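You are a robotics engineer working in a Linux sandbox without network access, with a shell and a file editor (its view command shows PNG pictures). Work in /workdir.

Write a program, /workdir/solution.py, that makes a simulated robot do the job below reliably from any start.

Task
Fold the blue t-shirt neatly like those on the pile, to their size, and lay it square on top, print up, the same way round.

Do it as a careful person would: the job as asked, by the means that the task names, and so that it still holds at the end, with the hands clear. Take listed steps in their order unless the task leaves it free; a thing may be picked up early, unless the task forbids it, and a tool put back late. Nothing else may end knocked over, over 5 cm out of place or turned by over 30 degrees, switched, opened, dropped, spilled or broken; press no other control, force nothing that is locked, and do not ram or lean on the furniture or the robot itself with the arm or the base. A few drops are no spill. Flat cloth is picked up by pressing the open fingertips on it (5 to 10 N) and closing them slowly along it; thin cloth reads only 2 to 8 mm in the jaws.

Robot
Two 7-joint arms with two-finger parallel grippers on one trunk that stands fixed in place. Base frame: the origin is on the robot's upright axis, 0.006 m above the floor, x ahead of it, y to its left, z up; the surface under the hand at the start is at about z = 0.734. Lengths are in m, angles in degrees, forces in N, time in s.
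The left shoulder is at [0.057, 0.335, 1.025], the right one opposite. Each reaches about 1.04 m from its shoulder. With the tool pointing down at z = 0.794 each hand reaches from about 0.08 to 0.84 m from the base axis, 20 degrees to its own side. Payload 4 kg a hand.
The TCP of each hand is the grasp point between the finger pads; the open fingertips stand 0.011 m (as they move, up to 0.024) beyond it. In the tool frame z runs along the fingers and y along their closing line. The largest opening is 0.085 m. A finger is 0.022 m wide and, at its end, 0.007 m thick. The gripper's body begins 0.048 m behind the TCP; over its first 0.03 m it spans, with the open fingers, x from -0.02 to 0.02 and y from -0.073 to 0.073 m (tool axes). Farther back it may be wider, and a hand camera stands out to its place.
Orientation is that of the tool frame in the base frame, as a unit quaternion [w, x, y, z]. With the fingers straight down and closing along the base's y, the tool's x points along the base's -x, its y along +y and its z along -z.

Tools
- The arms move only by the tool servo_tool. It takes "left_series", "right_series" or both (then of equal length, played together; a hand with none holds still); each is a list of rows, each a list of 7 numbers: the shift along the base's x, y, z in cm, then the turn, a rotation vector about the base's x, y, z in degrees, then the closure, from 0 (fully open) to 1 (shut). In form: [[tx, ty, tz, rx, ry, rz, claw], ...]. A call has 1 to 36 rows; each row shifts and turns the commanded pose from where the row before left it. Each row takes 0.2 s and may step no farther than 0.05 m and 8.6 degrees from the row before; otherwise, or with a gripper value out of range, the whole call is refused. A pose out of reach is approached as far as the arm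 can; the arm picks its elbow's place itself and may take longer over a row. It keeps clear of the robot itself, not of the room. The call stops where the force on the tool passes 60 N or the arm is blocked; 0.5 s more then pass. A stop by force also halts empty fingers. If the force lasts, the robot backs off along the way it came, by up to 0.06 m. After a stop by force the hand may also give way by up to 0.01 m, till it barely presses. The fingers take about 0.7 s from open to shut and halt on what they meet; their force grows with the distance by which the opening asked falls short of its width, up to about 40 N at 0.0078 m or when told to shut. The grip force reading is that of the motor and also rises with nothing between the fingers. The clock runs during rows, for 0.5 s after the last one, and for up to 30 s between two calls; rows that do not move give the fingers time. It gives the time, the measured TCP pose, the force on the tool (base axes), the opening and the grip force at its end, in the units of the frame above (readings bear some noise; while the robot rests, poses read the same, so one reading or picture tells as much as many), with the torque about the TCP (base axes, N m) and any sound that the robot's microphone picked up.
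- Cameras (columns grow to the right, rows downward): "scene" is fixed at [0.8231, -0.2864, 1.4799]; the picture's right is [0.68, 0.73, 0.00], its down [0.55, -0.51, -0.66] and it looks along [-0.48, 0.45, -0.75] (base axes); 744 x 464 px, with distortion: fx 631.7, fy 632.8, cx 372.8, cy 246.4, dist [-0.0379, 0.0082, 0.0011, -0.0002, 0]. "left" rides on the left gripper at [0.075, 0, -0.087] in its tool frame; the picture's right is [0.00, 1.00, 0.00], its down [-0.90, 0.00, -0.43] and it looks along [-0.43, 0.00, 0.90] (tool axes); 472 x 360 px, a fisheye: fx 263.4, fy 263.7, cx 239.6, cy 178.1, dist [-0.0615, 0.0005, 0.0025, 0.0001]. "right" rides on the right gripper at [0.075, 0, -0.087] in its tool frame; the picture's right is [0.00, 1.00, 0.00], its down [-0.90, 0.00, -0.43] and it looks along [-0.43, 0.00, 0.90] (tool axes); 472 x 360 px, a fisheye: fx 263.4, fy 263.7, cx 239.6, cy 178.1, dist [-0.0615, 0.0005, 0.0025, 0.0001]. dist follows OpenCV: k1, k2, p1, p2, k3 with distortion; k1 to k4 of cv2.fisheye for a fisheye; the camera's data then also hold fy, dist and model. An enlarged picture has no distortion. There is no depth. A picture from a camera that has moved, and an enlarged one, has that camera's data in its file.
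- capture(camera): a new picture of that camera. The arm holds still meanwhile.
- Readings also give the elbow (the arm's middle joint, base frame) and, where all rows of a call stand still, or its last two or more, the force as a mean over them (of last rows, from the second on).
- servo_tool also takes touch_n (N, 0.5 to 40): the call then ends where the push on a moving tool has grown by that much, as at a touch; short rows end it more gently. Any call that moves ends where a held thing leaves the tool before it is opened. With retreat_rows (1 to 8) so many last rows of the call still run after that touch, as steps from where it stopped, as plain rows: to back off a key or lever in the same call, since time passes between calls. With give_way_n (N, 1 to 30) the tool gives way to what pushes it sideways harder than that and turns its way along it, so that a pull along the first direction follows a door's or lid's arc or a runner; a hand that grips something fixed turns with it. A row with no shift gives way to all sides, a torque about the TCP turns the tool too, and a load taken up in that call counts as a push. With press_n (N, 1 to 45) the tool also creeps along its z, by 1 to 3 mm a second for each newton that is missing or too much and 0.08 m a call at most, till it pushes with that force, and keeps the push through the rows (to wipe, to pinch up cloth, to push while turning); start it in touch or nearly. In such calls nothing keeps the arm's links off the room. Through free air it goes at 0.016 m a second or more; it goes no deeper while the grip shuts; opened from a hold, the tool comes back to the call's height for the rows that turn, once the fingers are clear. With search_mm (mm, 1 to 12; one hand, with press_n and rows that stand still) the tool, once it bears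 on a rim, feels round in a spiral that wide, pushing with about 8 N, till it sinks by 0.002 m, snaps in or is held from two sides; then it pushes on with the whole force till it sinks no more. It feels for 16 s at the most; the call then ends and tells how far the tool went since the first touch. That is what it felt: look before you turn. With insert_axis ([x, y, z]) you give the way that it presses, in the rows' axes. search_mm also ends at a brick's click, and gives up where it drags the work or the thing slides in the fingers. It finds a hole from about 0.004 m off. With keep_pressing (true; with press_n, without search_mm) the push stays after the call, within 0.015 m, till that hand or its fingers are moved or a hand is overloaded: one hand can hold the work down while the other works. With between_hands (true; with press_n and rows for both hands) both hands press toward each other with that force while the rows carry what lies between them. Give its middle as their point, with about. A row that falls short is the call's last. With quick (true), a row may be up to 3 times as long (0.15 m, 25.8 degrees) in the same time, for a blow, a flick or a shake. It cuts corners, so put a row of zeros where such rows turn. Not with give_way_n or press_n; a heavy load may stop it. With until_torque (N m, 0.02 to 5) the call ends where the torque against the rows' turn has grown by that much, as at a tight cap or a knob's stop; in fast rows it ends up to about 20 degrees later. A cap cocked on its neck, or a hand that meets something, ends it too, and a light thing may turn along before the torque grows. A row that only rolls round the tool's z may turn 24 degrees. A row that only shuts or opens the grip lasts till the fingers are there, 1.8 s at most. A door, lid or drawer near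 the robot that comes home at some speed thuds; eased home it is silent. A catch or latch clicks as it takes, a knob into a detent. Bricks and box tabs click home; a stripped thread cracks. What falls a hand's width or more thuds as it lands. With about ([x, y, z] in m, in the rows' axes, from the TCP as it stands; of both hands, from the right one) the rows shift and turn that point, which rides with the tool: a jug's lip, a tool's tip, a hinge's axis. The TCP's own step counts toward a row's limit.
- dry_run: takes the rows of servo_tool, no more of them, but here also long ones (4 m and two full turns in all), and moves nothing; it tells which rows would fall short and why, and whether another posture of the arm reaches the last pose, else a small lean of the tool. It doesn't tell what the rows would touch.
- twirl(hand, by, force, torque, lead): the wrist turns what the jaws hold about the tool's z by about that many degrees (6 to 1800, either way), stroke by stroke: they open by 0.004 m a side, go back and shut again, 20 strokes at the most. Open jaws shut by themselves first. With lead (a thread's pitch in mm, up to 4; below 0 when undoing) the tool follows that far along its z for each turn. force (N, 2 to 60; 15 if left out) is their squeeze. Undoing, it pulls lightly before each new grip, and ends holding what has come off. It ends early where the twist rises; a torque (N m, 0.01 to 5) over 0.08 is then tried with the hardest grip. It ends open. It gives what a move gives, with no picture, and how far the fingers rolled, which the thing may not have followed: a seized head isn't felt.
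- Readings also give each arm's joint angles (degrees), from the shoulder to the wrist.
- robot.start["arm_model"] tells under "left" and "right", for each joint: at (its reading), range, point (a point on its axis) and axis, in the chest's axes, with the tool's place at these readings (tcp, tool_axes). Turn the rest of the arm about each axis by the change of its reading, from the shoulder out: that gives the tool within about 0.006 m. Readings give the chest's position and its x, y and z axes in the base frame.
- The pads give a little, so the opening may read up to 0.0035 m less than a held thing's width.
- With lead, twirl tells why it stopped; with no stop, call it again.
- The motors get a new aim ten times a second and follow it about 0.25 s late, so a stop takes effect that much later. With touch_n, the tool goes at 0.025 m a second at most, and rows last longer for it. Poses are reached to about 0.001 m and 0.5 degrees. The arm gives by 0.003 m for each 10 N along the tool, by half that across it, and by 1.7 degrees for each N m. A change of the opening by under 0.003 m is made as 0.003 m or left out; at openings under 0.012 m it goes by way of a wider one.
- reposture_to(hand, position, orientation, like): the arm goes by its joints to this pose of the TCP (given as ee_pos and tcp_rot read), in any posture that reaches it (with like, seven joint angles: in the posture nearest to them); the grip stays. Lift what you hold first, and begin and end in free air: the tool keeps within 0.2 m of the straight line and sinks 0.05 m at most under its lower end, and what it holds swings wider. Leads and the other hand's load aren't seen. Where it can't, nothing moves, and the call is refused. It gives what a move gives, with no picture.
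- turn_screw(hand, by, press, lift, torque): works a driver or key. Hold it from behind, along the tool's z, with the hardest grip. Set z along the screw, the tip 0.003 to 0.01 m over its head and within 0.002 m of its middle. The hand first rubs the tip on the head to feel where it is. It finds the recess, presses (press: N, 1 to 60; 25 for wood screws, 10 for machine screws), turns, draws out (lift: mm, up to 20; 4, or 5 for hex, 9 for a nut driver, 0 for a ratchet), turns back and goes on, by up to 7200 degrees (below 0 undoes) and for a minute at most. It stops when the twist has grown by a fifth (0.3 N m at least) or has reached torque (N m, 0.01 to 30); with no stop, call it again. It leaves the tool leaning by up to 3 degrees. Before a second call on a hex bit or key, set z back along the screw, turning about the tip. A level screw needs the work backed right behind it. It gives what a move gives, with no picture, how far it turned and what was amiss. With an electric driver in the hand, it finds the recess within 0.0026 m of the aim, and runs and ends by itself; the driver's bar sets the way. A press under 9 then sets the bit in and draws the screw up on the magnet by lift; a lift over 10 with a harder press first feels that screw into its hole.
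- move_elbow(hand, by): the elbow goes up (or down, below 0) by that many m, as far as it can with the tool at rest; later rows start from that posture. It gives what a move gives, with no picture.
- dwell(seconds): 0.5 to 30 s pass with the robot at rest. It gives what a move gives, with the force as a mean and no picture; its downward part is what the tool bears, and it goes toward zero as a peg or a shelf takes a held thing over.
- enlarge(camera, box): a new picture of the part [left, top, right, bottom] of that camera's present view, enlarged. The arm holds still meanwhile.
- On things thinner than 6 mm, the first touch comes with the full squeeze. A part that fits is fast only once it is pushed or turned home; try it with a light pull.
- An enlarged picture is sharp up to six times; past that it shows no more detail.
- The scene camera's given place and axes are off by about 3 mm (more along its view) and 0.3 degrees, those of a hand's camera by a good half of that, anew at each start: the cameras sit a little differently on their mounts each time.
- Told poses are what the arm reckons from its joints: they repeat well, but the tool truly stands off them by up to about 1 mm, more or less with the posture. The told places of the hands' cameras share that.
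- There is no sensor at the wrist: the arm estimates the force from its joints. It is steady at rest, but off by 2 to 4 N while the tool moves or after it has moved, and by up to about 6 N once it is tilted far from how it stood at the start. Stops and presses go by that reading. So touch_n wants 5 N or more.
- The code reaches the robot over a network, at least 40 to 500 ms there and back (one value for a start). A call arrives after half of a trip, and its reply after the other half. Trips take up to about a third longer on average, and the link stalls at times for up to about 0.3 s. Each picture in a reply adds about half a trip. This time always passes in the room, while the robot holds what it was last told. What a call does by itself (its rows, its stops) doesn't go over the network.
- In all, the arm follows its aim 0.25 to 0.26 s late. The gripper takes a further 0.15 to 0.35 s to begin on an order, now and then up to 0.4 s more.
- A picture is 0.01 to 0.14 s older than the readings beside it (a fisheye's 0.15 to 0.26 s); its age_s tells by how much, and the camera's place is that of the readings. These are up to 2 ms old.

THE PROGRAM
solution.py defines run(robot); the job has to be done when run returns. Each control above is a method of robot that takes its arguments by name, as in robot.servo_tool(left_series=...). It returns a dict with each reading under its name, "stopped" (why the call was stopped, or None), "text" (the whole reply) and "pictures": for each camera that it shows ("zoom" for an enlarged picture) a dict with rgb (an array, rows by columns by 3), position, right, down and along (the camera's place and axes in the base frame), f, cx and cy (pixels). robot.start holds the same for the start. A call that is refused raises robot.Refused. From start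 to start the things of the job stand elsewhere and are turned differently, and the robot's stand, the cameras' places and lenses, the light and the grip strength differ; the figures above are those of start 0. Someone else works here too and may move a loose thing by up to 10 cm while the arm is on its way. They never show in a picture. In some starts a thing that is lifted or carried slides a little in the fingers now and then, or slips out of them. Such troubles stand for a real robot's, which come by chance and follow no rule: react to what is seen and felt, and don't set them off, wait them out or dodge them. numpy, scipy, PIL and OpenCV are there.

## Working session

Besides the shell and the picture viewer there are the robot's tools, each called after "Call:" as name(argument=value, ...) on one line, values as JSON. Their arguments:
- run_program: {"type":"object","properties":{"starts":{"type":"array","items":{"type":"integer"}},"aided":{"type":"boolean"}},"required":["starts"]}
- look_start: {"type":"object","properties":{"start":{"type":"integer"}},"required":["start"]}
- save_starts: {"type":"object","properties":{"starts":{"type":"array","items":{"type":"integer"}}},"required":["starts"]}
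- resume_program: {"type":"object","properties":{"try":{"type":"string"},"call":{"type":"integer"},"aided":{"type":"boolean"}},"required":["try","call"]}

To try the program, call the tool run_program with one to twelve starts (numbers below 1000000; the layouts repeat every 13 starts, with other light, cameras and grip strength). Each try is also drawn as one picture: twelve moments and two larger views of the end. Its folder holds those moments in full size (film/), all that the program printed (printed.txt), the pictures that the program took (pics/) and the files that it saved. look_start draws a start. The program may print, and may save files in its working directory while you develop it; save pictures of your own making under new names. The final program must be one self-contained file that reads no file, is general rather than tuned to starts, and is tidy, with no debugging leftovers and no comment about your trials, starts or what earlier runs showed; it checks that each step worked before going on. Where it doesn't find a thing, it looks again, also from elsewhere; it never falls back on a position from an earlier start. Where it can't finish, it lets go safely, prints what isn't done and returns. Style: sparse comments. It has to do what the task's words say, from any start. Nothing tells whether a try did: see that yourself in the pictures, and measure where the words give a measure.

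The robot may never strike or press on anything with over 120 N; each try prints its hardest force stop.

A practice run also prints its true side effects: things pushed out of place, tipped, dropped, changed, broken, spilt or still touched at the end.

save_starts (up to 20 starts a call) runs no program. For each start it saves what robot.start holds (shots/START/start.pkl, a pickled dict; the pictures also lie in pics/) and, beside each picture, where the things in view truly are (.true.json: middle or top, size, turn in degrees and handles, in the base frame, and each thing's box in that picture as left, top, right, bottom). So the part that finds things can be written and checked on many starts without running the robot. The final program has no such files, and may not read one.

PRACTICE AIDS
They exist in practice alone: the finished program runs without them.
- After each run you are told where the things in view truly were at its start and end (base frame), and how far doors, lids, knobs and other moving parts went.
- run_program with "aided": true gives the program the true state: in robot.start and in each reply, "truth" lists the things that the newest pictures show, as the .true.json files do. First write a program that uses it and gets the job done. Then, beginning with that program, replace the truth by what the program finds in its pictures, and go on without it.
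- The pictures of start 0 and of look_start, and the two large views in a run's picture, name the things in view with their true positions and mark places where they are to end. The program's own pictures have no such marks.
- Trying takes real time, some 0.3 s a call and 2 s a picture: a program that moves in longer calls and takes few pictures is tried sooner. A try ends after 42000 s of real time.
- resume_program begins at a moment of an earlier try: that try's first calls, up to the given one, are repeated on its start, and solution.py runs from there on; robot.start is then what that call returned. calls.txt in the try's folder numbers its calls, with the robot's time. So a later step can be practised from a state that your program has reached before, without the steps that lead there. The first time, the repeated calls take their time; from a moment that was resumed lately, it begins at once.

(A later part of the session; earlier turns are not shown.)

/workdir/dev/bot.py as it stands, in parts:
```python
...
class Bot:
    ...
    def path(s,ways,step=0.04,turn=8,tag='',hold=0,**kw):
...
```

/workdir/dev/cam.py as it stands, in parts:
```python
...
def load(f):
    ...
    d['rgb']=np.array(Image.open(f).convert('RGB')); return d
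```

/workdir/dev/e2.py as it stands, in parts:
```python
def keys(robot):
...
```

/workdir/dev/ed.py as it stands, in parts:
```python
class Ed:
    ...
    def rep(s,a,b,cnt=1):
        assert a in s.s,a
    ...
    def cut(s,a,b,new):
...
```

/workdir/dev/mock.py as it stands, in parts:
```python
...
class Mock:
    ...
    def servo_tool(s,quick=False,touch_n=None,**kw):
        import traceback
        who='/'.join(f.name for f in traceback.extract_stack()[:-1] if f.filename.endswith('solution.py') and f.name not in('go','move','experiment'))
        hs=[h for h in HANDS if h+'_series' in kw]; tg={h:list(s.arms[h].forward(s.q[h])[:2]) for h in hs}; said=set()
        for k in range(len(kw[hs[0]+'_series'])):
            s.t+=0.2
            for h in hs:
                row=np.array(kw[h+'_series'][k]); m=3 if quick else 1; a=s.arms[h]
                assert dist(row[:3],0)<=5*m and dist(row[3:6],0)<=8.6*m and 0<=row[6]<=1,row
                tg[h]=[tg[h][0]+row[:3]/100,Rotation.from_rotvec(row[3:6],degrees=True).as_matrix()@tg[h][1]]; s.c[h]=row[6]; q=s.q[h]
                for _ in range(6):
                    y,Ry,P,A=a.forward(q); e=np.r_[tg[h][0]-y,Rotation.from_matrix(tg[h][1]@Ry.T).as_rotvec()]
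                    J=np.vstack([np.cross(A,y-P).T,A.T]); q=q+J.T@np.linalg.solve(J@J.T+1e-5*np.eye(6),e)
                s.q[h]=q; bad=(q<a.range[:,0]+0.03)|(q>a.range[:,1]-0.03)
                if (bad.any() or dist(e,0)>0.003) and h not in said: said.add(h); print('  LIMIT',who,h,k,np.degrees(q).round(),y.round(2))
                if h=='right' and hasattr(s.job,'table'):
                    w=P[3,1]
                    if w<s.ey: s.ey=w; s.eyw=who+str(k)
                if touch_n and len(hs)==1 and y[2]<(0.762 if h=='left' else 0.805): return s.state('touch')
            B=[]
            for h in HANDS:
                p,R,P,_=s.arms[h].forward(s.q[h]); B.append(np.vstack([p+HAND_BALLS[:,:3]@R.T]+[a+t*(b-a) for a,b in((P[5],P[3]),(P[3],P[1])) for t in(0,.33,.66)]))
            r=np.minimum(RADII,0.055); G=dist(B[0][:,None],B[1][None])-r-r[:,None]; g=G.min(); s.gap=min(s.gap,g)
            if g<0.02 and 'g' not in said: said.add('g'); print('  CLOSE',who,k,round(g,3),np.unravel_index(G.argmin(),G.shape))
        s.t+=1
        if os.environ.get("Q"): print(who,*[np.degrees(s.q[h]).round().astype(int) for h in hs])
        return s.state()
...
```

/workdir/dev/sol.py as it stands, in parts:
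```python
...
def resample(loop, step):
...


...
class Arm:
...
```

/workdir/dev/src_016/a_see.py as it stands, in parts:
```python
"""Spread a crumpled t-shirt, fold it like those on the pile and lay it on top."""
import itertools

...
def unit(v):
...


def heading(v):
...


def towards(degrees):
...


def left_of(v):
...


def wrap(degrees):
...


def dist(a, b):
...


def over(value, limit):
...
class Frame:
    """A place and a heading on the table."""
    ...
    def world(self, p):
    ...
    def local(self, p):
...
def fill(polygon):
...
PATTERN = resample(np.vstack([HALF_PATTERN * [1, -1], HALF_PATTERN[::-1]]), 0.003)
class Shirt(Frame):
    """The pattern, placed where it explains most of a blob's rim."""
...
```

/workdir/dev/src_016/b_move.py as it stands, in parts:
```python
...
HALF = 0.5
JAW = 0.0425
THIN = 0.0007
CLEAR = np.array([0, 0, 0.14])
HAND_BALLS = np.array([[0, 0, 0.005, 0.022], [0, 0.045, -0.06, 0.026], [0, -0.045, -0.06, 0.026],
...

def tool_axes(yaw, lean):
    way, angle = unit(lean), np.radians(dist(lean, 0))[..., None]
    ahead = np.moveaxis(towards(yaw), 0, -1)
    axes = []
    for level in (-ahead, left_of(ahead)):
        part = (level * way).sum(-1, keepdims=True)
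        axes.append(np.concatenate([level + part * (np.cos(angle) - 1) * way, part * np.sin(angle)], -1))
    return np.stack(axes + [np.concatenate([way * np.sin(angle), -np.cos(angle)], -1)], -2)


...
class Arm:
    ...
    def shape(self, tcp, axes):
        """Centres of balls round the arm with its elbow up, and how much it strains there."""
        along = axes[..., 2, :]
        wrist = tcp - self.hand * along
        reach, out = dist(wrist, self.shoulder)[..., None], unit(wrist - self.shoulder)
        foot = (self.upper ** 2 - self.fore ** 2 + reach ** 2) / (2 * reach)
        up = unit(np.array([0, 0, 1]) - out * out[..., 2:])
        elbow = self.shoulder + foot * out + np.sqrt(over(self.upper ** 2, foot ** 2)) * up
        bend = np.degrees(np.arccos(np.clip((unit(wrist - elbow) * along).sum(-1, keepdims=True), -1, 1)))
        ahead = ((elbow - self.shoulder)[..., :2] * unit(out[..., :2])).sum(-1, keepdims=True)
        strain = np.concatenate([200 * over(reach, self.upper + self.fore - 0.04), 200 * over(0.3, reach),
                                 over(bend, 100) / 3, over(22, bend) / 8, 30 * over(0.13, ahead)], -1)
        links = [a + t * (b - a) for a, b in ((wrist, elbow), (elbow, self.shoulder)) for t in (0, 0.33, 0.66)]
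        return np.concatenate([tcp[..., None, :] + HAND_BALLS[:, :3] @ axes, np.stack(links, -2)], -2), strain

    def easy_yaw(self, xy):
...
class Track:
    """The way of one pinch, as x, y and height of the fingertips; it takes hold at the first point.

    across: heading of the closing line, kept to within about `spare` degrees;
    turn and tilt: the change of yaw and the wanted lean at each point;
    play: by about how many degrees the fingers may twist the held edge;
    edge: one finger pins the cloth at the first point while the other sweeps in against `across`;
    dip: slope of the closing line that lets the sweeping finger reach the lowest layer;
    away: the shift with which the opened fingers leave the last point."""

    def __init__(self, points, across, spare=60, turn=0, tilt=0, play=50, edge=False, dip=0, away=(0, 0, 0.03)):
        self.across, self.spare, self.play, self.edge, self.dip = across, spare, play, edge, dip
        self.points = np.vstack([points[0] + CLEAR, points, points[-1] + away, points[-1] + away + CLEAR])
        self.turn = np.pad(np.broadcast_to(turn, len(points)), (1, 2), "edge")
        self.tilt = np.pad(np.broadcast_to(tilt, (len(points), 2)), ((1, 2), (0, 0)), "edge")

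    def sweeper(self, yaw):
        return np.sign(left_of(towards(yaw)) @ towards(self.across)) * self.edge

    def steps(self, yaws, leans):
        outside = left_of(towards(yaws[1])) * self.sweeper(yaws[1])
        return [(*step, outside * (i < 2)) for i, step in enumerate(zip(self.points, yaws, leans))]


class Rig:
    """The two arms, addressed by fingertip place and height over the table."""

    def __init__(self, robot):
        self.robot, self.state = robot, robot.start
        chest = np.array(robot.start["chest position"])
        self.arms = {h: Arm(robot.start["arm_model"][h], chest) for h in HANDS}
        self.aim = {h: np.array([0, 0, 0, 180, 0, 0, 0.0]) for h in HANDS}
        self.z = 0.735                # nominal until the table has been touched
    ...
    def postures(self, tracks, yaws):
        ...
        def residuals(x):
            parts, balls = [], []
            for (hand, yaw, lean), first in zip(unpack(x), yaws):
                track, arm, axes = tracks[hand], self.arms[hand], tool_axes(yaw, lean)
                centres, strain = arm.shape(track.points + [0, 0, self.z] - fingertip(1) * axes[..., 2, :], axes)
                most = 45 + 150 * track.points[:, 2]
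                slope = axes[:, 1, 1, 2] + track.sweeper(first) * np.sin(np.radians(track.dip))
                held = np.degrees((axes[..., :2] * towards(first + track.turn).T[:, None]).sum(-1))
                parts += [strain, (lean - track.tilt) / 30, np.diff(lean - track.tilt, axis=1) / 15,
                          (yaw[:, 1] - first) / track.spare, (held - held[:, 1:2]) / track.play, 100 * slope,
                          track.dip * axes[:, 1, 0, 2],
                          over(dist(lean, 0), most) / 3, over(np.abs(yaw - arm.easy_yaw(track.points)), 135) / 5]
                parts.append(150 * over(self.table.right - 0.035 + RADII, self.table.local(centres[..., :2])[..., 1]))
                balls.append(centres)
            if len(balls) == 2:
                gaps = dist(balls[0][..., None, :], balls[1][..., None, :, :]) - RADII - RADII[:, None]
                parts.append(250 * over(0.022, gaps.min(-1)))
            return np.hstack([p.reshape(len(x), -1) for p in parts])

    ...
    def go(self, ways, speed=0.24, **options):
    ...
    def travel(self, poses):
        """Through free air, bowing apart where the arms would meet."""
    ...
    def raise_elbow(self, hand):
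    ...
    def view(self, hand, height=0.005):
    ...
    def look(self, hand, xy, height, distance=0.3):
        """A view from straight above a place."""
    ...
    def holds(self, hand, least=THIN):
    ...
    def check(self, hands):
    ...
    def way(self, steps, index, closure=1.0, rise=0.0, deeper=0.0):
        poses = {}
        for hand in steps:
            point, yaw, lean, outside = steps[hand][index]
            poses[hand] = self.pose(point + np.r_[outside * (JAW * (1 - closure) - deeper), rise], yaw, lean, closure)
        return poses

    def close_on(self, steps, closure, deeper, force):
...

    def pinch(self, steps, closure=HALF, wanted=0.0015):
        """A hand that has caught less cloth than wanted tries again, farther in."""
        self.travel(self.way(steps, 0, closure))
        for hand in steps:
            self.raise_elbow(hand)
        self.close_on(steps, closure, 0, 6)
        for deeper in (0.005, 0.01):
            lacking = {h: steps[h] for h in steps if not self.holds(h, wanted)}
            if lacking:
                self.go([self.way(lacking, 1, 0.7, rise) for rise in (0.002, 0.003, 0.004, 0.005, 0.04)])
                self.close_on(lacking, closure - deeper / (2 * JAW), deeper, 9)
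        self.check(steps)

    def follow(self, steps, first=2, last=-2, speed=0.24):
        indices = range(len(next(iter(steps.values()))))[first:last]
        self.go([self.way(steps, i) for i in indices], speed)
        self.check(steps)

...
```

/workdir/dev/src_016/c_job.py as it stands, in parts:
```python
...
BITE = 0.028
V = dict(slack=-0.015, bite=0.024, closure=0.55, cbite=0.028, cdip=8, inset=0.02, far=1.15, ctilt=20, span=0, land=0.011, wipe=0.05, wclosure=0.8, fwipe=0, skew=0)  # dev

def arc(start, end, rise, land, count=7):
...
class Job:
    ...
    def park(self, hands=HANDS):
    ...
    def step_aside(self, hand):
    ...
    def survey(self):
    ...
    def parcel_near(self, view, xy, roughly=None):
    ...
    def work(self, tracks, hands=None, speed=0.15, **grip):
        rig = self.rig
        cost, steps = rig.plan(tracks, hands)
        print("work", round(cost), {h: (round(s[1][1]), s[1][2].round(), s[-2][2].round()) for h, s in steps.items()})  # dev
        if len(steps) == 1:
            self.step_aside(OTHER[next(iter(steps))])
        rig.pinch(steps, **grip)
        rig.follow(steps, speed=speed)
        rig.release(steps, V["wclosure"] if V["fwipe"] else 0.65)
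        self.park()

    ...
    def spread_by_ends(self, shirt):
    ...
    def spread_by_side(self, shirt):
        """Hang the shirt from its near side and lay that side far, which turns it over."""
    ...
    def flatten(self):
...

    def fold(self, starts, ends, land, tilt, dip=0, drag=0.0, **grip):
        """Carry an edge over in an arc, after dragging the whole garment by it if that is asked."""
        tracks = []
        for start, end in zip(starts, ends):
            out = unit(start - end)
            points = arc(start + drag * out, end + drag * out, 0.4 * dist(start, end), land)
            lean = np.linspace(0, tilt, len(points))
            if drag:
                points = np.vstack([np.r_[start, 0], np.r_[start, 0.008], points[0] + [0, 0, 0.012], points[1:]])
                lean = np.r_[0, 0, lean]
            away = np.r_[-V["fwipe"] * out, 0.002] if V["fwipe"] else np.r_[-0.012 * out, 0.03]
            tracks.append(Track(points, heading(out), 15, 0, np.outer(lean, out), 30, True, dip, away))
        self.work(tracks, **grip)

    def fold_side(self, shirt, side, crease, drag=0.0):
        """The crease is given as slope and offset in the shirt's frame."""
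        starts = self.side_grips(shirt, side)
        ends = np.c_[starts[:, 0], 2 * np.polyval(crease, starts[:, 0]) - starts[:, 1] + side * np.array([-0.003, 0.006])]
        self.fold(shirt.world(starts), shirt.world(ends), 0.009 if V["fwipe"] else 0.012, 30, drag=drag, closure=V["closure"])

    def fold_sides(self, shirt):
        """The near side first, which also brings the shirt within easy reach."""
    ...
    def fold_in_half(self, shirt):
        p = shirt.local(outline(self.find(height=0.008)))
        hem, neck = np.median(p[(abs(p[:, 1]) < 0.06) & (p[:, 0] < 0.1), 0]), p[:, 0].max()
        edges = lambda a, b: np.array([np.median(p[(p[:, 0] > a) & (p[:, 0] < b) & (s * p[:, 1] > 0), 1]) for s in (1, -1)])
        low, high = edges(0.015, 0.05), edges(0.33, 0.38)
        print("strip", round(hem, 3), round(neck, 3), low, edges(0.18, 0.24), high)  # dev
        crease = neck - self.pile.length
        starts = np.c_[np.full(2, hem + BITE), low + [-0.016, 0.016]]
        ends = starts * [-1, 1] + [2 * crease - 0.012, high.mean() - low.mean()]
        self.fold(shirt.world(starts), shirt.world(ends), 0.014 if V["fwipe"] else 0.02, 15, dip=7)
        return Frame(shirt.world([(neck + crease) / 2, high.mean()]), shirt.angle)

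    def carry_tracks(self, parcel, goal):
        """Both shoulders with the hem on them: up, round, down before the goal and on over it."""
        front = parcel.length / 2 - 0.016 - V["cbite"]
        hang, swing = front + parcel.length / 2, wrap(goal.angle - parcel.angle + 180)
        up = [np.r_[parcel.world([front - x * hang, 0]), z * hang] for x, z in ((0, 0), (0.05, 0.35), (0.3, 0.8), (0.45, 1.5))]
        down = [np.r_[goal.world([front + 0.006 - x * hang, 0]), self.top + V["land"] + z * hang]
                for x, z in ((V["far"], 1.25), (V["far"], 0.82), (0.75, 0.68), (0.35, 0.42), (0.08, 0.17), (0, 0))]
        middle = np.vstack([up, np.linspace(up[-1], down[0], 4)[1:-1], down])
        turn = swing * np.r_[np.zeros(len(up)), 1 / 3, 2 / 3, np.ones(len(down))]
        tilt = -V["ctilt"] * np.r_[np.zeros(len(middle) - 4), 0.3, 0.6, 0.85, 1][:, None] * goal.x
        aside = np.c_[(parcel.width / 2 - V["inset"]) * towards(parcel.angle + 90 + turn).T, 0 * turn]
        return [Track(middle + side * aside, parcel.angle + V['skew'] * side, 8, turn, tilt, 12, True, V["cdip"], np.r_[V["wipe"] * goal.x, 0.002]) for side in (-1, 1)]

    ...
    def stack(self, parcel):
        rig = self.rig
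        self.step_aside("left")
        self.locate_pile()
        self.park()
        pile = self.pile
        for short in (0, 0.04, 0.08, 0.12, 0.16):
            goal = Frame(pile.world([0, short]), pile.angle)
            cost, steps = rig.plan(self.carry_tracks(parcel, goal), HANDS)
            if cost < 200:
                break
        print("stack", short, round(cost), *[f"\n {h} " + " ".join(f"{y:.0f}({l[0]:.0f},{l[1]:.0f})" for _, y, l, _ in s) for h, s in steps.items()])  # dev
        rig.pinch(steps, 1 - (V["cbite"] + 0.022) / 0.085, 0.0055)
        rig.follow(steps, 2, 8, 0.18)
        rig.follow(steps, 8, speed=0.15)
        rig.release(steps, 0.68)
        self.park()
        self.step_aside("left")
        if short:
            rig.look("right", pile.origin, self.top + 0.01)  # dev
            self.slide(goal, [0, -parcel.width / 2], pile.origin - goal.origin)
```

View /workdir/v/m.png

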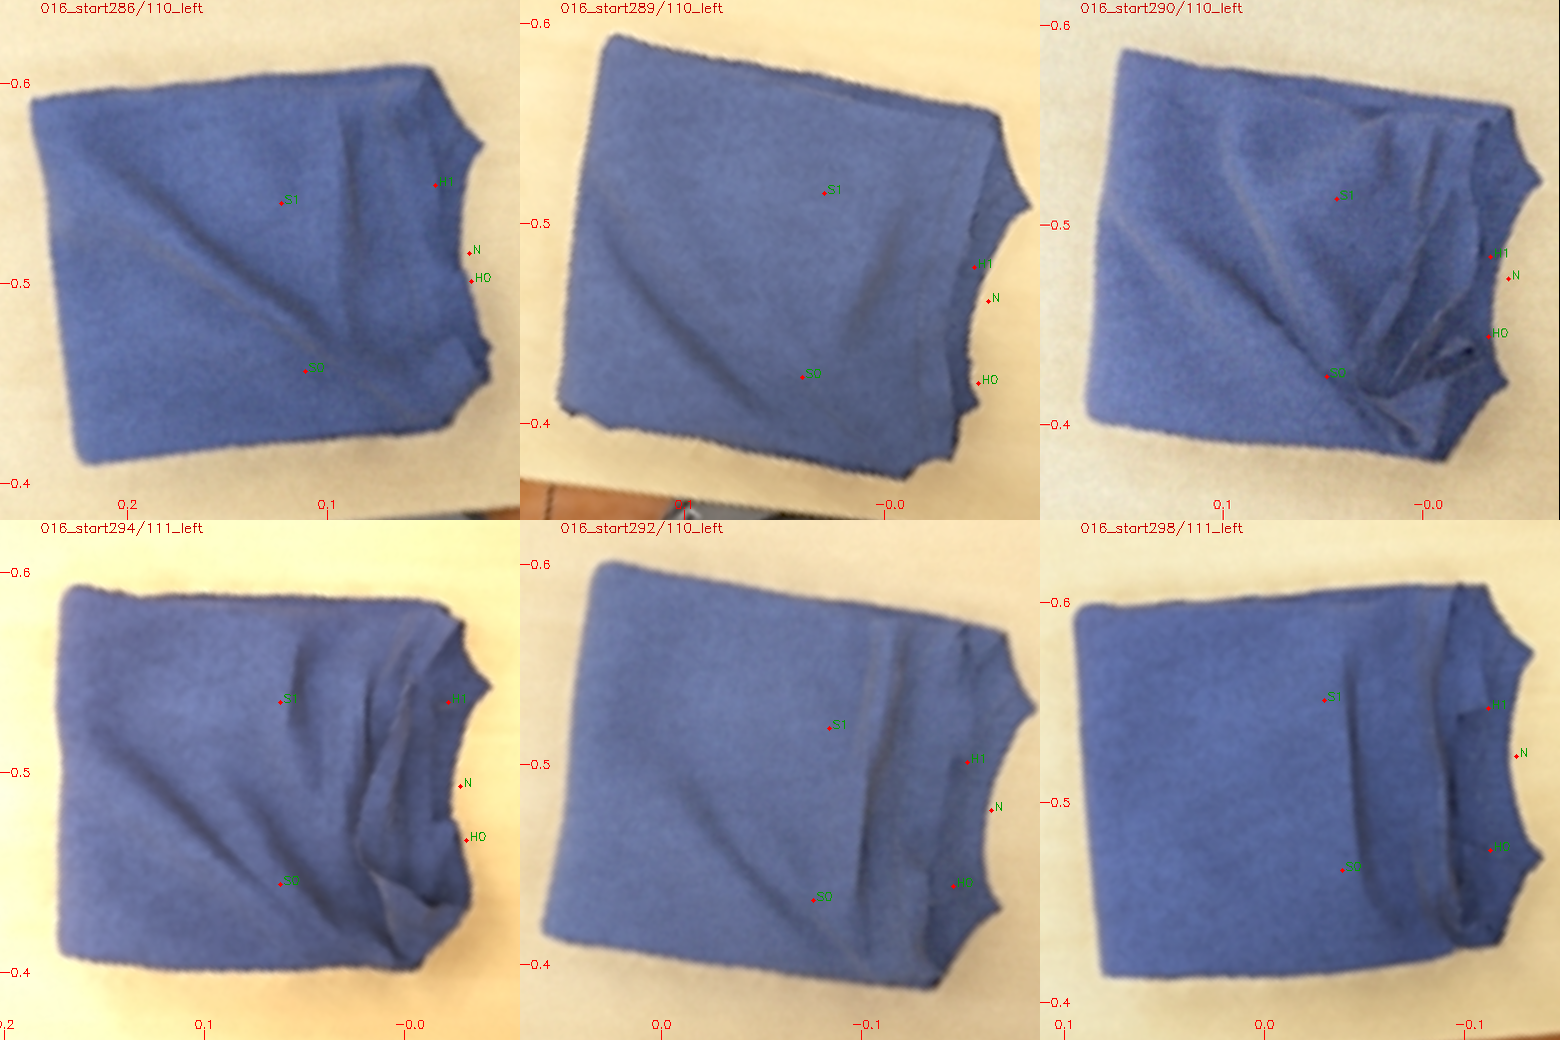

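```bash
cd /workdir && for d in runs/016_*; do grep "stack/follow" $d/log.txt | sed 's/.*L\[[^]]*\] F\[[^]]*\] \(w[0-9.]* g[0-9]*\).*R\[[^]]*\] F\[[^]]*\] \(w[0-9.]* g[0-9]*\).*/\1 | \2/' | tr '\n' ';'; echo " $d"; done
PYTHONPATH=dev python3 - <<'EOF'
from ed import Ed
with Ed('b_move.py') as e:
    e.cut('    away: the shift with','class Rig:','''    away: the shift with which the opened fingers leave the last point;
    rank: 1 or 2 where two hands are too close to pinch at once, so that the first leans aside for the second."""

    def __init__(self, points, across, spare=60, turn=0, tilt=0, play=50, edge=False, dip=0, away=(0, 0, 0.03), rank=0):
        self.across, self.spare, self.play, self.edge, self.dip = across, spare, play, edge, dip
        self.grab = max(rank, 1)
        lead = np.outer([[CLEAR, 0], [CLEAR, 0, 0.005], [CLEAR, 1.6 * CLEAR, 0]][rank], UP)
        self.points = np.vstack([points[0] + lead, points[1:], points[-1] + away, points[-1] + away + CLEAR * UP])
        self.turn = np.pad(np.broadcast_to(turn, len(points)), (len(lead) - 1, 2), "edge")
        self.tilt = np.pad(np.broadcast_to(tilt, (len(points), 2)), ((len(lead) - 1, 2), (0, 0)), "edge")

    def sweeper(self, yaw):
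        return np.sign(left_of(towards(yaw)) @ towards(self.across)) * self.edge

    def steps(self, yaws, leans):
        outside = left_of(towards(yaws[self.grab])) * self.sweeper(yaws[self.grab])
        return [Step(*step, outside * (i <= self.grab), i == self.grab)
                for i, step in enumerate(zip(self.points, yaws, leans))]


''')
    e.rep("CLEAR = np.array([0, 0, 0.14])","CLEAR = 0.14\nUP = np.array([0, 0, 1.0])")
    e.rep("\n\n\ndef tool_axes",'\n\nStep = collections.namedtuple("Step", "point yaw lean outside grab")\n\n\ndef tool_axes')
    e.rep("unit(np.array([0, 0, 1]) - out","unit(UP - out")
    e.cut("                slope = axes[:, 1, 1, 2]","                parts.append(150",'''                grab = track.grab
                slope = axes[:, grab, 1, 2] + track.sweeper(first) * np.sin(np.radians(track.dip))
                held = np.degrees((axes[..., :2] * towards(first + track.turn).T[:, None]).sum(-1))
                parts += [(yaw[:, grab] - first) / track.spare, 100 * slope, 8 * track.dip * axes[:, grab, 0, 2],
                          (held - held[:, [grab]]) / track.play,
                          (lean - track.tilt) / 30, np.diff(lean - track.tilt, axis=1) / 15,
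                          strain, over(dist(lean, 0), most) / 3, over(np.abs(yaw - arm.easy_yaw(track.points)), 135) / 5]
''')
    e.rep("point, yaw, lean, outside = steps[hand][index]","point, yaw, lean, outside, _ = steps[hand][index]")
    e.cut("    def pinch(self, steps","    def follow",'''    def seize(self, steps, closure, wanted):
        """A hand that has caught less cloth than wanted tries again, farther in."""
        self.close_on(steps, closure, 0, V["force"] if wanted > 0.003 else 6)
        for deeper in (0.004, 0.009):
            lacking = {h: steps[h] for h in steps if not self.holds(h, wanted)}
            if lacking:
                self.go([self.way(lacking, 1, 0.7, rise) for rise in (0.002, 0.003, 0.004, 0.005, 0.04)])
                self.close_on(lacking, closure - deeper / (2 * JAW), deeper, 9)
        self.check(steps)

    def pinch(self, steps, closure=HALF, wanted=0.0015):
        self.travel(self.way(steps, 0, closure))
        for hand in steps:
            self.raise_elbow(hand)
        first = {h: s for h, s in steps.items() if s[1].grab}
        second = {h: s[1:] for h, s in steps.items() if h not in first}
        if second:
            self.go([self.way(second, 0, closure)])
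        self.seize(first, closure, wanted)
        if second:
            self.go([self.way(first, 1, rise=0.005), self.way(first, 2)])
            self.seize(second, closure, wanted)

''')
with Ed('a_see.py') as e:
    e.rep("import itertools","import collections\nimport itertools")
with Ed('c_job.py') as e:
    e.rep("V = dict(","V = dict(force=6, long=0, htilt=15, hdip=7, pull=0.012, ")
    e.cut("    def fold(self, starts","    def fold_side(",'''    def fold(self, starts, ends, land, tilt, drag=0.0, closure=HALF):
        """Carry an edge over in an arc, after dragging the whole garment by it if that is asked."""
        tracks, narrow = [], dist(*starts) < 0.22
        for start, end in zip(starts, ends):
            out = unit(start - end)
            points = arc(start + drag * out, end + drag * out, 0.4 * dist(start, end), land)
            lean = np.linspace(0, tilt, len(points))
            if drag:
                points = np.vstack([np.r_[start, 0], np.r_[start, 0.008], points[0] + [0, 0, 0.012], points[1:]])
                lean = np.r_[0, 0, lean]
            grip = dict(spare=5, play=12, dip=V["hdip"], rank=1 + int(start[0] > starts[:, 0].mean())) if narrow else dict(spare=15, play=30)
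            tracks.append(Track(points, heading(out), tilt=np.outer(lean, out), edge=True, away=np.r_[-0.035 * out, 0.002], **grip))
        self.work(tracks, closure=closure)

''')
    e.rep('0.009 if V["fwipe"] else 0.012','0.009')
    e.rep('0.014 if V["fwipe"] else 0.02, 15, dip=7)','0.014, V["htilt"])')
    e.rep('V["wclosure"] if V["fwipe"] else 0.65','0.68')
    e.rep("crease = neck - self.pile.length","crease = neck - self.pile.length - V['long']")
    e.rep("2 * crease - 0.012","2 * crease - V['pull']")
    e.rep('''8, turn, tilt, 12, True, V["cdip"], np.r_[V["wipe"] * goal.x, 0.002]) for side in (-1, 1)]''','''5, turn, tilt, 12, True, V["cdip"], np.r_[V["wipe"] * goal.x, 0.002], rank) for side, rank in ((-1, 1), (1, 2))]''')
    e.rep("for _, y, l, _ in s","for _, y, l, *_ in s")
    e.rep("rig.follow(steps, 2, 8, 0.18)\n        rig.follow(steps, 8,","rig.follow(steps, 3, 9, 0.18)\n        rig.follow(steps, 9,")
    e.rep("/ 0.085, 0.0055)","/ 0.085, 0.005)")
    e.rep('''print("work", round(cost), {h: (round(s[1][1]), s[1][2].round(), s[-2][2].round()) for h, s in steps.items()})''','''print("work", round(cost), *[f"\\n {h} " + " ".join(f"{y:.0f}({l[0]:.0f},{l[1]:.0f})" for _, y, l, *_ in s) for h, s in steps.items()])''')
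EOF
cat > dev/e6.py <<'EOF'
def experiment(job,n,robot):
    k=n%13; fake='fake' in vars(robot)
    V.update(bite=0.026,closure=0.52,wipe=0.055,cbite=0.034,cdip=8,inset=0.021,long=[0,0.005][k%2],htilt=[15,35][k//2%2],force=[6,8][k//4%2])
    print(V)
    job.survey(); print(job.rig.z,job.bench.origin); B=job.bench
    if fake:
        job.spread_by_ends(Shirt(fill(B.world([[-0.13,0.21],[0,0.15],[0,-0.1],[-0.03,-0.24],[-0.13,-0.1]]))))
        F=Frame(B.world([0.0,0.21]),B.angle-90); shirt=Shirt(fill(F.world(PATTERN)))
        job.spread_by_side(shirt); F.origin-=B.x*over(min(job.table.local(B.origin)[0]-0.135,B.origin[0]-0.5),0)
        job.find=lambda height=0:fill(F.world(np.clip(PATTERN,[-1,-0.092],[1,0.092 if height else 1])))
    else: shirt=job.flatten()
    G=job.fold_in_half(job.fold_sides(shirt))
    job.step_aside('right'); v=job.rig.look('left',G.origin,0.012)
    P=job.parcel_near(v,G.origin,G.angle); print('parcel',G.local(P.origin),round(wrap(P.angle-G.angle),1),np.array([P.length,P.width,P.fullness]))
    if fake: Frame.__init__(P,G.origin,G.angle); P.length=0.225; P.width=0.185
    job.stack(P)
    job.rig.look('right',job.pile.origin,job.top+0.012); job.park(); job.rig.view('left'); job.rig.view('scene')
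EOF
sed -i 's/if g<0.02 and/if g<0.012 and/' dev/mock.py; ./build.sh dev/e6.py && dev/mk.sh '\|^stack'; cat /tmp/m1.txt /tmp/m2.txt | grep -A3 "^strip" | grep -v "^strip\|^--" | cut -c1-170 | sed -n '1,3p;10,15p;22,24p'
```

```text
w4.8 g14 | w6.4 g17;w5.1 g14 | w6.7 g18; runs/016_start286
w6.1 g22 | w4.4 g41;w6.5 g22 | w4.4 g41; runs/016_start287
w3.8 g21 | w6.7 g16;w3.8 g21 | w7.0 g16; runs/016_start289
w1.7 g27 | w5.6 g20;w1.7 g26 | w5.9 g21; runs/016_start290
w4.7 g22 | w6.5 g30;w4.7 g22 | w6.5 g31; runs/016_start291
w4.0 g24 | w6.8 g20;w4.0 g25 | w7.2 g21; runs/016_start292
w5.5 g4 | w5.1 g28;w5.5 g3 | w5.5 g28; runs/016_start293
w6.0 g3 | w5.5 g21;w6.4 g4 | w6.4 g22; runs/016_start294
w4.6 g37 | w4.9 g37;w4.9 g37 | w5.3 g37; runs/016_start295
w2.7 g24 | w6.4 g20;w2.4 g24 | w6.4 g20; runs/016_start296
w4.0 g43 | w5.9 g20;w4.0 g44 | w6.5 g20; runs/016_start297
w3.3 g32 | w5.3 g32;w3.3 g32 | w5.5 g32; runs/016_start298
  LIMIT fold_in_half/fold/work/pinch/seize/close_on right 2 [ 69.  80.  -8.   9.  17.  81. -18.] [0.37 0.39 0.8 ]
  LIMIT fold_in_half/fold/work/pinch/seize/close_on right 3 [ 71.  92. -12. -11.  21.  88. -14.] [0.36 0.37 0.75]
  LIMIT fold_in_half/fold/work/pinch right 0 [ 68.  85. -19.   3.  28.  81. -16.] [0.4  0.38 0.77]
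stack 0 18 
== 0 [0.63 0.23] 239 wall -0.37 survey/step_aside/travel0 -0.53 0.018 6
stack 0 29 
== 1 [0.52 0.  ] 238 wall -0.4 fold_in_half/fold/work/release0 -0.59 0.018 6
stack 0 29 
== 2 [0.59 0.01] 238 wall -0.56 fold_in_half/fold/work/release5 -0.54 0.019 7
  CLOSE fold_in_half/fold/work/pinch/travel 8 -0.034 (9, 5)
  CLOSE fold_in_half/fold/work/pinch 1 -0.019 (9, 8)
  LIMIT fold_in_half/fold/work/pinch/seize/close_on right 2 [ 63.  77. -19.  15.  27.  87. -49.] [0.42 0.23 0.82]
  LIMIT fold_in_half/fold/work/pinch/seize/close_on right 0 [ 64.  86. -24.   2.  32.  90. -45.] [0.41 0.31 0.76]
  LIMIT fold_in_half/fold/work/pinch right 0 [ 63.  86. -30.   1.  39.  91. -43.] [0.44 0.31 0.77]
stack 0 22 
== 3 [0.62 0.11] 238 wall -0.43 fold_in_half/fold/work/park/travel2 -0.59 -0.046 5
  CLOSE fold_in_half/fold/work/pinch/travel 6 -0.021 (6, 4)
  CLOSE fold_in_half/fold/work/pinch 0 -0.003 (10, 7)
  CLOSE fold_in_half/fold/work/pinch/seize/close_on 0 0.005 (10, 7)
  LIMIT fold_in_half/fold/work/pinch/seize/close_on right 2 [ 65.  85.  11.  -3.  -2.  94. -39.] [0.41 0.31 0.8 ]
  LIMIT fold_in_half/fold/work/pinch/seize/close_on right 1 [ 65.  87.  13.  -0.  -4.  90. -39.] [0.41 0.32 0.76]
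  LIMIT fold_in_half/fold/work/pinch right 0 [ 59. 101.  20. -37. -11. 111. -41.] [0.42 0.29 0.77]
  LIMIT fold_in_half/fold/work/follow right 0 [ 56. 109.  20. -57.  -9. 114. -47.] [0.42 0.29 0.77]
  LIMIT fold_in_half/fold/work/release right 0 [  34.  127.    9. -121.  -22.  163.  -38.] [ 0.38 -0.06  0.77]
  LIMIT fold_in_half/fold/work/release right 0 [  34.  120.    4. -123.  -25.  174.  -37.] [ 0.38 -0.09  0.82]
  LIMIT fold_in_half/fold/work/park/travel right 0 [  34.   97.    0. -111.  -25.  184.  -39.] [ 0.4  -0.11  0.97]
  LIMIT step_aside/travel right 0 [  8.  59.  11. -66. -27. 160. -32.] [ 0.51 -0.22  1.27]
  LIMIT look/travel right 0 [-11.  64.  -1. -65. -32. 155. -22.] [ 0.55 -0.35  1.25]
  LIMIT stack/step_aside/travel right 0 [-11.  64.  -1. -65. -32. 155. -22.] [ 0.55 -0.35  1.25]
  LIMIT stack/locate_pile/look/travel right 0 [ -8.  67.  -0. -71. -32. 158. -23.] [ 0.55 -0.34  1.22]
  LIMIT stack/park/travel right 0 [  5.  81.   5. -87. -31. 169. -29.] [ 0.52 -0.26  1.1 ]
stack 0 25 
  LIMIT stack/pinch/travel right 0 [ 14.  66.  11. -70. -25. 162. -37.] [ 0.51 -0.18  1.21]
  LIMIT stack/pinch right 0 [ 22.  98.   1. -72. -22. 152. -46.] [ 0.55 -0.07  0.95]
  CLOSE stack/pinch/seize/close_on 2 -0.004 (6, 8)
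  CLOSE stack/pinch/seize/close_on 0 0.001 (6, 8)
  CLOSE stack/pinch/seize/close_on 0 0.001 (6, 8)
  CLOSE stack/pinch/seize 0 0.007 (6, 8)
  CLOSE stack/pinch/seize/close_on 0 -0.003 (6, 8)
  CLOSE stack/pinch/seize/close_on 0 0.002 (6, 8)
  CLOSE stack/pinch/seize/close_on 0 0.002 (6, 8)
  CLOSE stack/pinch/seize 0 0.007 (6, 8)
  CLOSE stack/pinch/seize/close_on 0 -0.002 (6, 8)
  CLOSE stack/pinch/seize/close_on 0 0.003 (6, 8)
  CLOSE stack/pinch/seize/close_on 0 0.004 (6, 8)
  LIMIT stack/pinch/seize/close_on right 0 [ 22.  99.   2. -75. -21. 153. -47.] [ 0.55 -0.07  0.94]
  LIMIT stack/pinch/seize/close_on right 0 [ 20. 120.   6. -87. -20. 141. -44.] [ 0.55 -0.07  0.77]
  LIMIT stack/pinch/seize/close_on right 0 [ 20. 121.   6. -87. -20. 141. -44.] [ 0.55 -0.07  0.76]
  LIMIT stack/pinch/seize right 0 [ 22. 120.   6. -85. -19. 140. -45.] [ 0.55 -0.05  0.77]
  LIMIT stack/pinch/seize/close_on right 0 [ 21. 116.   5. -86. -20. 144. -45.] [ 0.55 -0.07  0.8 ]
  LIMIT stack/pinch/seize/close_on right 0 [ 21. 120.   6. -87. -20. 141. -44.] [ 0.55 -0.07  0.76]
  LIMIT stack/pinch/seize/close_on right 0 [ 21. 121.   6. -87. -20. 141. -44.] [ 0.55 -0.07  0.76]
  LIMIT stack/pinch/seize right 0 [ 22. 120.   6. -85. -19. 140. -45.] [ 0.55 -0.05  0.77]
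  LIMIT stack/pinch/seize/close_on right 0 [ 21. 116.   5. -86. -20. 144. -45.] [ 0.55 -0.07  0.8 ]
  LIMIT stack/pinch/seize/close_on right 0 [ 21. 120.   6. -87. -20. 141. -44.] [ 0.55 -0.07  0.76]
  LIMIT stack/pinch/seize/close_on right 0 [ 21. 121.   6. -87. -20. 141. -44.] [ 0.55 -0.07  0.76]
  LIMIT stack/follow right 0 [ 24. 115.   5. -79. -20. 141. -46.] [ 0.55 -0.03  0.8 ]
  CLOSE stack/follow 15 0.008 (4, 8)
  LIMIT stack/follow right 0 [   7.   93.   -5.  -93.   16.  189. -107.] [ 0.43 -0.27  1.01]
  CLOSE stack/follow 6 0.011 (4, 8)
  LIMIT stack/release right 0 [  -1.  105.  -14.  -57.   12.  147. -104.] [ 0.61 -0.36  0.82]
  LIMIT stack/release right 0 [  -4.   96.  -14.  -44.   12.  139. -104.] [ 0.66 -0.39  0.87]
  LIMIT stack/park/travel right 0 [ -3.  86. -11. -47.  10. 146. -96.] [ 0.65 -0.37  0.99]
  LIMIT stack/step_aside/travel right 0 [ 12.  58.  14. -64. -26. 160. -33.] [ 0.5  -0.2   1.27]
  LIMIT look/travel right 0 [ 10.  62.  12. -69. -27. 162. -33.] [ 0.5  -0.21  1.24]
  LIMIT park/travel right 0 [  5.  78.   6. -84. -31. 168. -29.] [ 0.52 -0.26  1.12]
== 4 [0.58 0.13] 240 wall -0.41 look/travel0 -0.54 -0.079 6
stack 0 37 
== 5 [0.58 0.  ] 237 wall -0.4 fold_in_half/fold/work/release1 -0.62 0.014 6
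stack 0 32 
== 6 [0.61 0.01] 238 wall -0.37 survey/step_aside/travel0 -0.67 0.019 7
  LIMIT fold_in_half/fold/work/pinch/seize/close_on right 2 [ 60.  81. -17.   6.  26.  83. -18.] [0.47 0.3  0.81]
  LIMIT fold_in_half/fold/work/pinch/seize/close_on right 0 [ 63.  94. -19. -16.  27.  91. -12.] [0.49 0.33 0.77]
  LIMIT fold_in_half/fold/work/pinch/seize/close_on right 0 [ 61.  89. -19.  -4.  28.  85. -16.] [0.48 0.32 0.76]
  LIMIT fold_in_half/fold/work/pinch right 0 [ 65. 101. -23. -35.  31. 100.  -5.] [0.49 0.29 0.77]
  LIMIT fold_in_half/fold/work/follow right 0 [ 68. 109. -23. -56.  30. 102.  -1.] [0.49 0.29 0.77]
  LIMIT fold_in_half/fold/work/release right 0 [  47.  126.  -48. -124.    9.  147.   42.] [ 0.47 -0.06  0.78]
  LIMIT fold_in_half/fold/work/release right 0 [  40.  120.  -43. -125.   11.  157.   44.] [ 0.47 -0.1   0.83]
  LIMIT fold_in_half/fold/work/park/travel right 0 [  32.  100.  -26. -116.   23.  168.   36.] [ 0.48 -0.11  0.97]
  LIMIT step_aside/travel right 0 [ 23.  60.  -7. -66.  42. 157.  17.] [ 0.51 -0.22  1.27]
  LIMIT look/travel right 0 [  6.  61. -22. -66.  36. 154.  25.] [ 0.55 -0.35  1.25]
  LIMIT stack/step_aside/travel right 0 [  6.  61. -22. -66.  36. 154.  25.] [ 0.55 -0.35  1.25]
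  LIMIT stack/locate_pile/look/travel right 0 [  7.  66. -19. -71.  36. 157.  27.] [ 0.55 -0.34  1.22]
  LIMIT stack/park/travel right 0 [ 15.  81.  -8. -83.  38. 163.  30.] [ 0.54 -0.25  1.1 ]
stack 0 29 
  LIMIT stack/pinch/travel right 0 [ 28.  67.  -9. -69.  44. 156.  14.] [ 0.53 -0.18  1.21]
  CLOSE stack/pinch/travel 4 0.0 (1, 9)
== 7 [0.72 0.13] 239 wall -0.37 survey/step_aside/travel0 -0.59 -0.019 7
stack 0 48 
== 8 [0.66 0.05] 238 wall -0.37 survey/step_aside/travel0 -0.64 0.019 7
  LIMIT fold_in_half/fold/work/pinch/seize/close_on right 2 [ 70.  93. -10. -23.  19. 105. -30.] [0.35 0.28 0.79]
  LIMIT fold_in_half/fold/work/pinch/seize/close_on right 0 [ 66.  79. -14.  19.  22.  80. -39.] [0.39 0.35 0.77]
stack 0 24 
== 9 [0.6  0.17] 237 wall -0.37 survey/step_aside/travel0 -0.5 0.018 6
stack 0.16 161 
== 10 [0.63 0.  ] 273 wall -0.56 fold_in_half/fold/work/release5 -0.89 0.02 7
stack 0 71 
== 11 [ 0.61 -0.  ] 239 wall -0.56 fold_in_half/fold/work/release5 -0.68 0.014 6
stack 0 42 
== 12 [0.62 0.08] 239 wall -0.4 fold_in_half/fold/work/release1 -0.63 0.018 7
work 354 
 left 185(0,-4) 185(0,-5) 185(1,-7) 185(0,-3) 185(0,-1) 185(0,1) 185(-0,5) 185(-1,8) 186(-2,9) 186(-2,9) 185(-1,9) 
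 right 235(1,26) 233(12,6) 232(13,16) 232(11,13) 233(10,13) 233(10,13) 233(10,13) 233(9,13) 233(7,13) 233(7,12) 233(9,14)
work 330 
 left 180(-1,89) 174(1,37) 173(-1,-7) 173(2,-11) 173(1,-10) 173(-0,-4) 173(-0,2) 173(-1,4) 173(-2,4) 173(-2,2) 173(-1,3) 
 right 196(16,13) 200(9,-2) 197(13,5) 197(16,-0) 197(12,8) 197(9,11) 197(9,12) 197(9,12) 197(7,10) 197(7,8) 197(8,11)
work 382 
 left 181(-2,91) 175(1,37) 174(-1,-7) 174(5,-11) 174(0,-20) 174(-1,-13) 174(-1,-6) 174(-1,-2) 174(-1,0) 174(-2,-1) 174(-3,-3) 
 right 201(16,16) 206(10,-0) 202(14,7) 203(17,0) 203(12,4) 203(9,6) 203(9,6) 203(9,6) 203(8,5) 203(7,4) 203(7,5)
work 341 
 left 179(4,-10) 178(1,-8) 178(-0,-7) 177(-2,-7) 178(-0,-8) 178(0,0) 178(1,5) 177(3,5) 177(4,5) 178(5,-0) 178(7,-4) 
 right 221(24,12) 223(13,4) 222(18,11) 222(21,7) 222(16,12) 222(13,17) 222(12,23) 221(12,28) 221(13,34) 221(13,34) 221(13,34)
```

```bash
cd /workdir && python3 - <<'EOF'
import sys,glob,json,re; sys.path.insert(0,'dev')
import numpy as np
from sol import *
from cam import load
for d in sorted(glob.glob('runs/016_*')):
    fs=sorted(glob.glob(d+'/caps/*.png')); who=[json.load(open(f[:-4]+'.json'))['who'] for f in fs]
    f=[f for f,w in zip(fs,who) if 'fold_in_half' in w][-1]; p=load(f)
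    t=[t for t in json.loads(p['truth']) if 'neck' in t][0]
    log=open(d+'/log.txt').read(); P=np.array(re.findall(r'^pile \[(.*)\]',log,re.M)[-1].split(),float)
    F=Frame(P[1:3],P[3]); rim=resample(F.world(np.array([[1,1],[-1,1],[-1,-1],[1,-1]])*P[4:]/2),0.003)
    H=np.mean(t['own_corners'][:2],0)[:2]; N=np.array(t['neck'][:2]); S=Frame(H,heading(N-H))
    tips=S.world([[0.435,0.053],[0.435,-0.053]]); near=S.world([0.028,-0.076])
    print(d[-3:],int(d[-3:])%13,re.findall(r'^0\.7\d+ (.*)',log,re.M),'angle',round(S.angle),'pile',round(P[3]),'gap',dist(tips[:,None],rim).min(1).round(3),'near hem',near.round(2),dist(near,[0.057,-0.335]).round(3))
print(t.keys())
import pickle; s=pickle.load(open('shots/0/start.pkl','rb')); a=Arm(s['arm_model']['right'],np.array(s['chest position'])); print(a.upper,a.fore,a.hand,a.shoulder,np.degrees(a.range).round().tolist())
EOF
```

```text
286 0 ['[0.627 0.227]'] angle -89 pile -6 gap [0.091 0.078] near hem [0.43 0.42] 0.844
287 1 ['[0.52  0.003]'] angle -99 pile -2 gap [0.094 0.107] near hem [0.45 0.22] 0.686
289 3 ['[0.624 0.103]'] angle -102 pile 21 gap [0.134 0.192] near hem [0.47 0.35] 0.803
290 4 ['[0.579 0.128]'] angle -100 pile -27 gap [0.065 0.135] near hem [0.46 0.35] 0.799
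291 5 ['[ 0.726 -0.013]'] angle -97 pile 3 gap [0.084 0.102] near hem [0.54 0.21] 0.729
292 6 ['[0.604 0.003]'] angle -99 pile 3 gap [0.094 0.115] near hem [0.46 0.23] 0.697
293 7 ['[0.718 0.129]'] angle -103 pile -24 gap [0.048 0.096] near hem [0.54 0.33] 0.828
294 8 ['[0.611 0.152]'] angle -96 pile 11 gap [0.101 0.134] near hem [0.45 0.36] 0.804
295 9 ['[0.6   0.172]'] angle -90 pile 6 gap [0.077 0.093] near hem [0.43 0.37] 0.793
296 10 ['[0.637 0.002]'] angle -91 pile 28 gap [0.38 0.43] near hem [0.44 0.22] 0.67
297 11 ['[ 0.615 -0.002]'] angle -106 pile 19 gap [0.188 0.248] near hem [0.49 0.25] 0.729
298 12 ['[0.625 0.08 ]'] angle -85 pile -4 gap [0.065 0.124] near hem [0.41 0.26] 0.692
dict_keys(['name', 'centre', 'corners', 'top_z', 'own_corners', 'lies_open', 'neck'])
0.42073583160933664 0.31442398127369353 0.30950006462034857 [ 0.0599 -0.3355  1.025 ] [[-175.0, 175.0], [-126.0, 126.0], [-175.0, 175.0], [2.0, 145.0], [-175.0, 175.0], [-117.0, 117.0], [-175.0, 175.0]]
```

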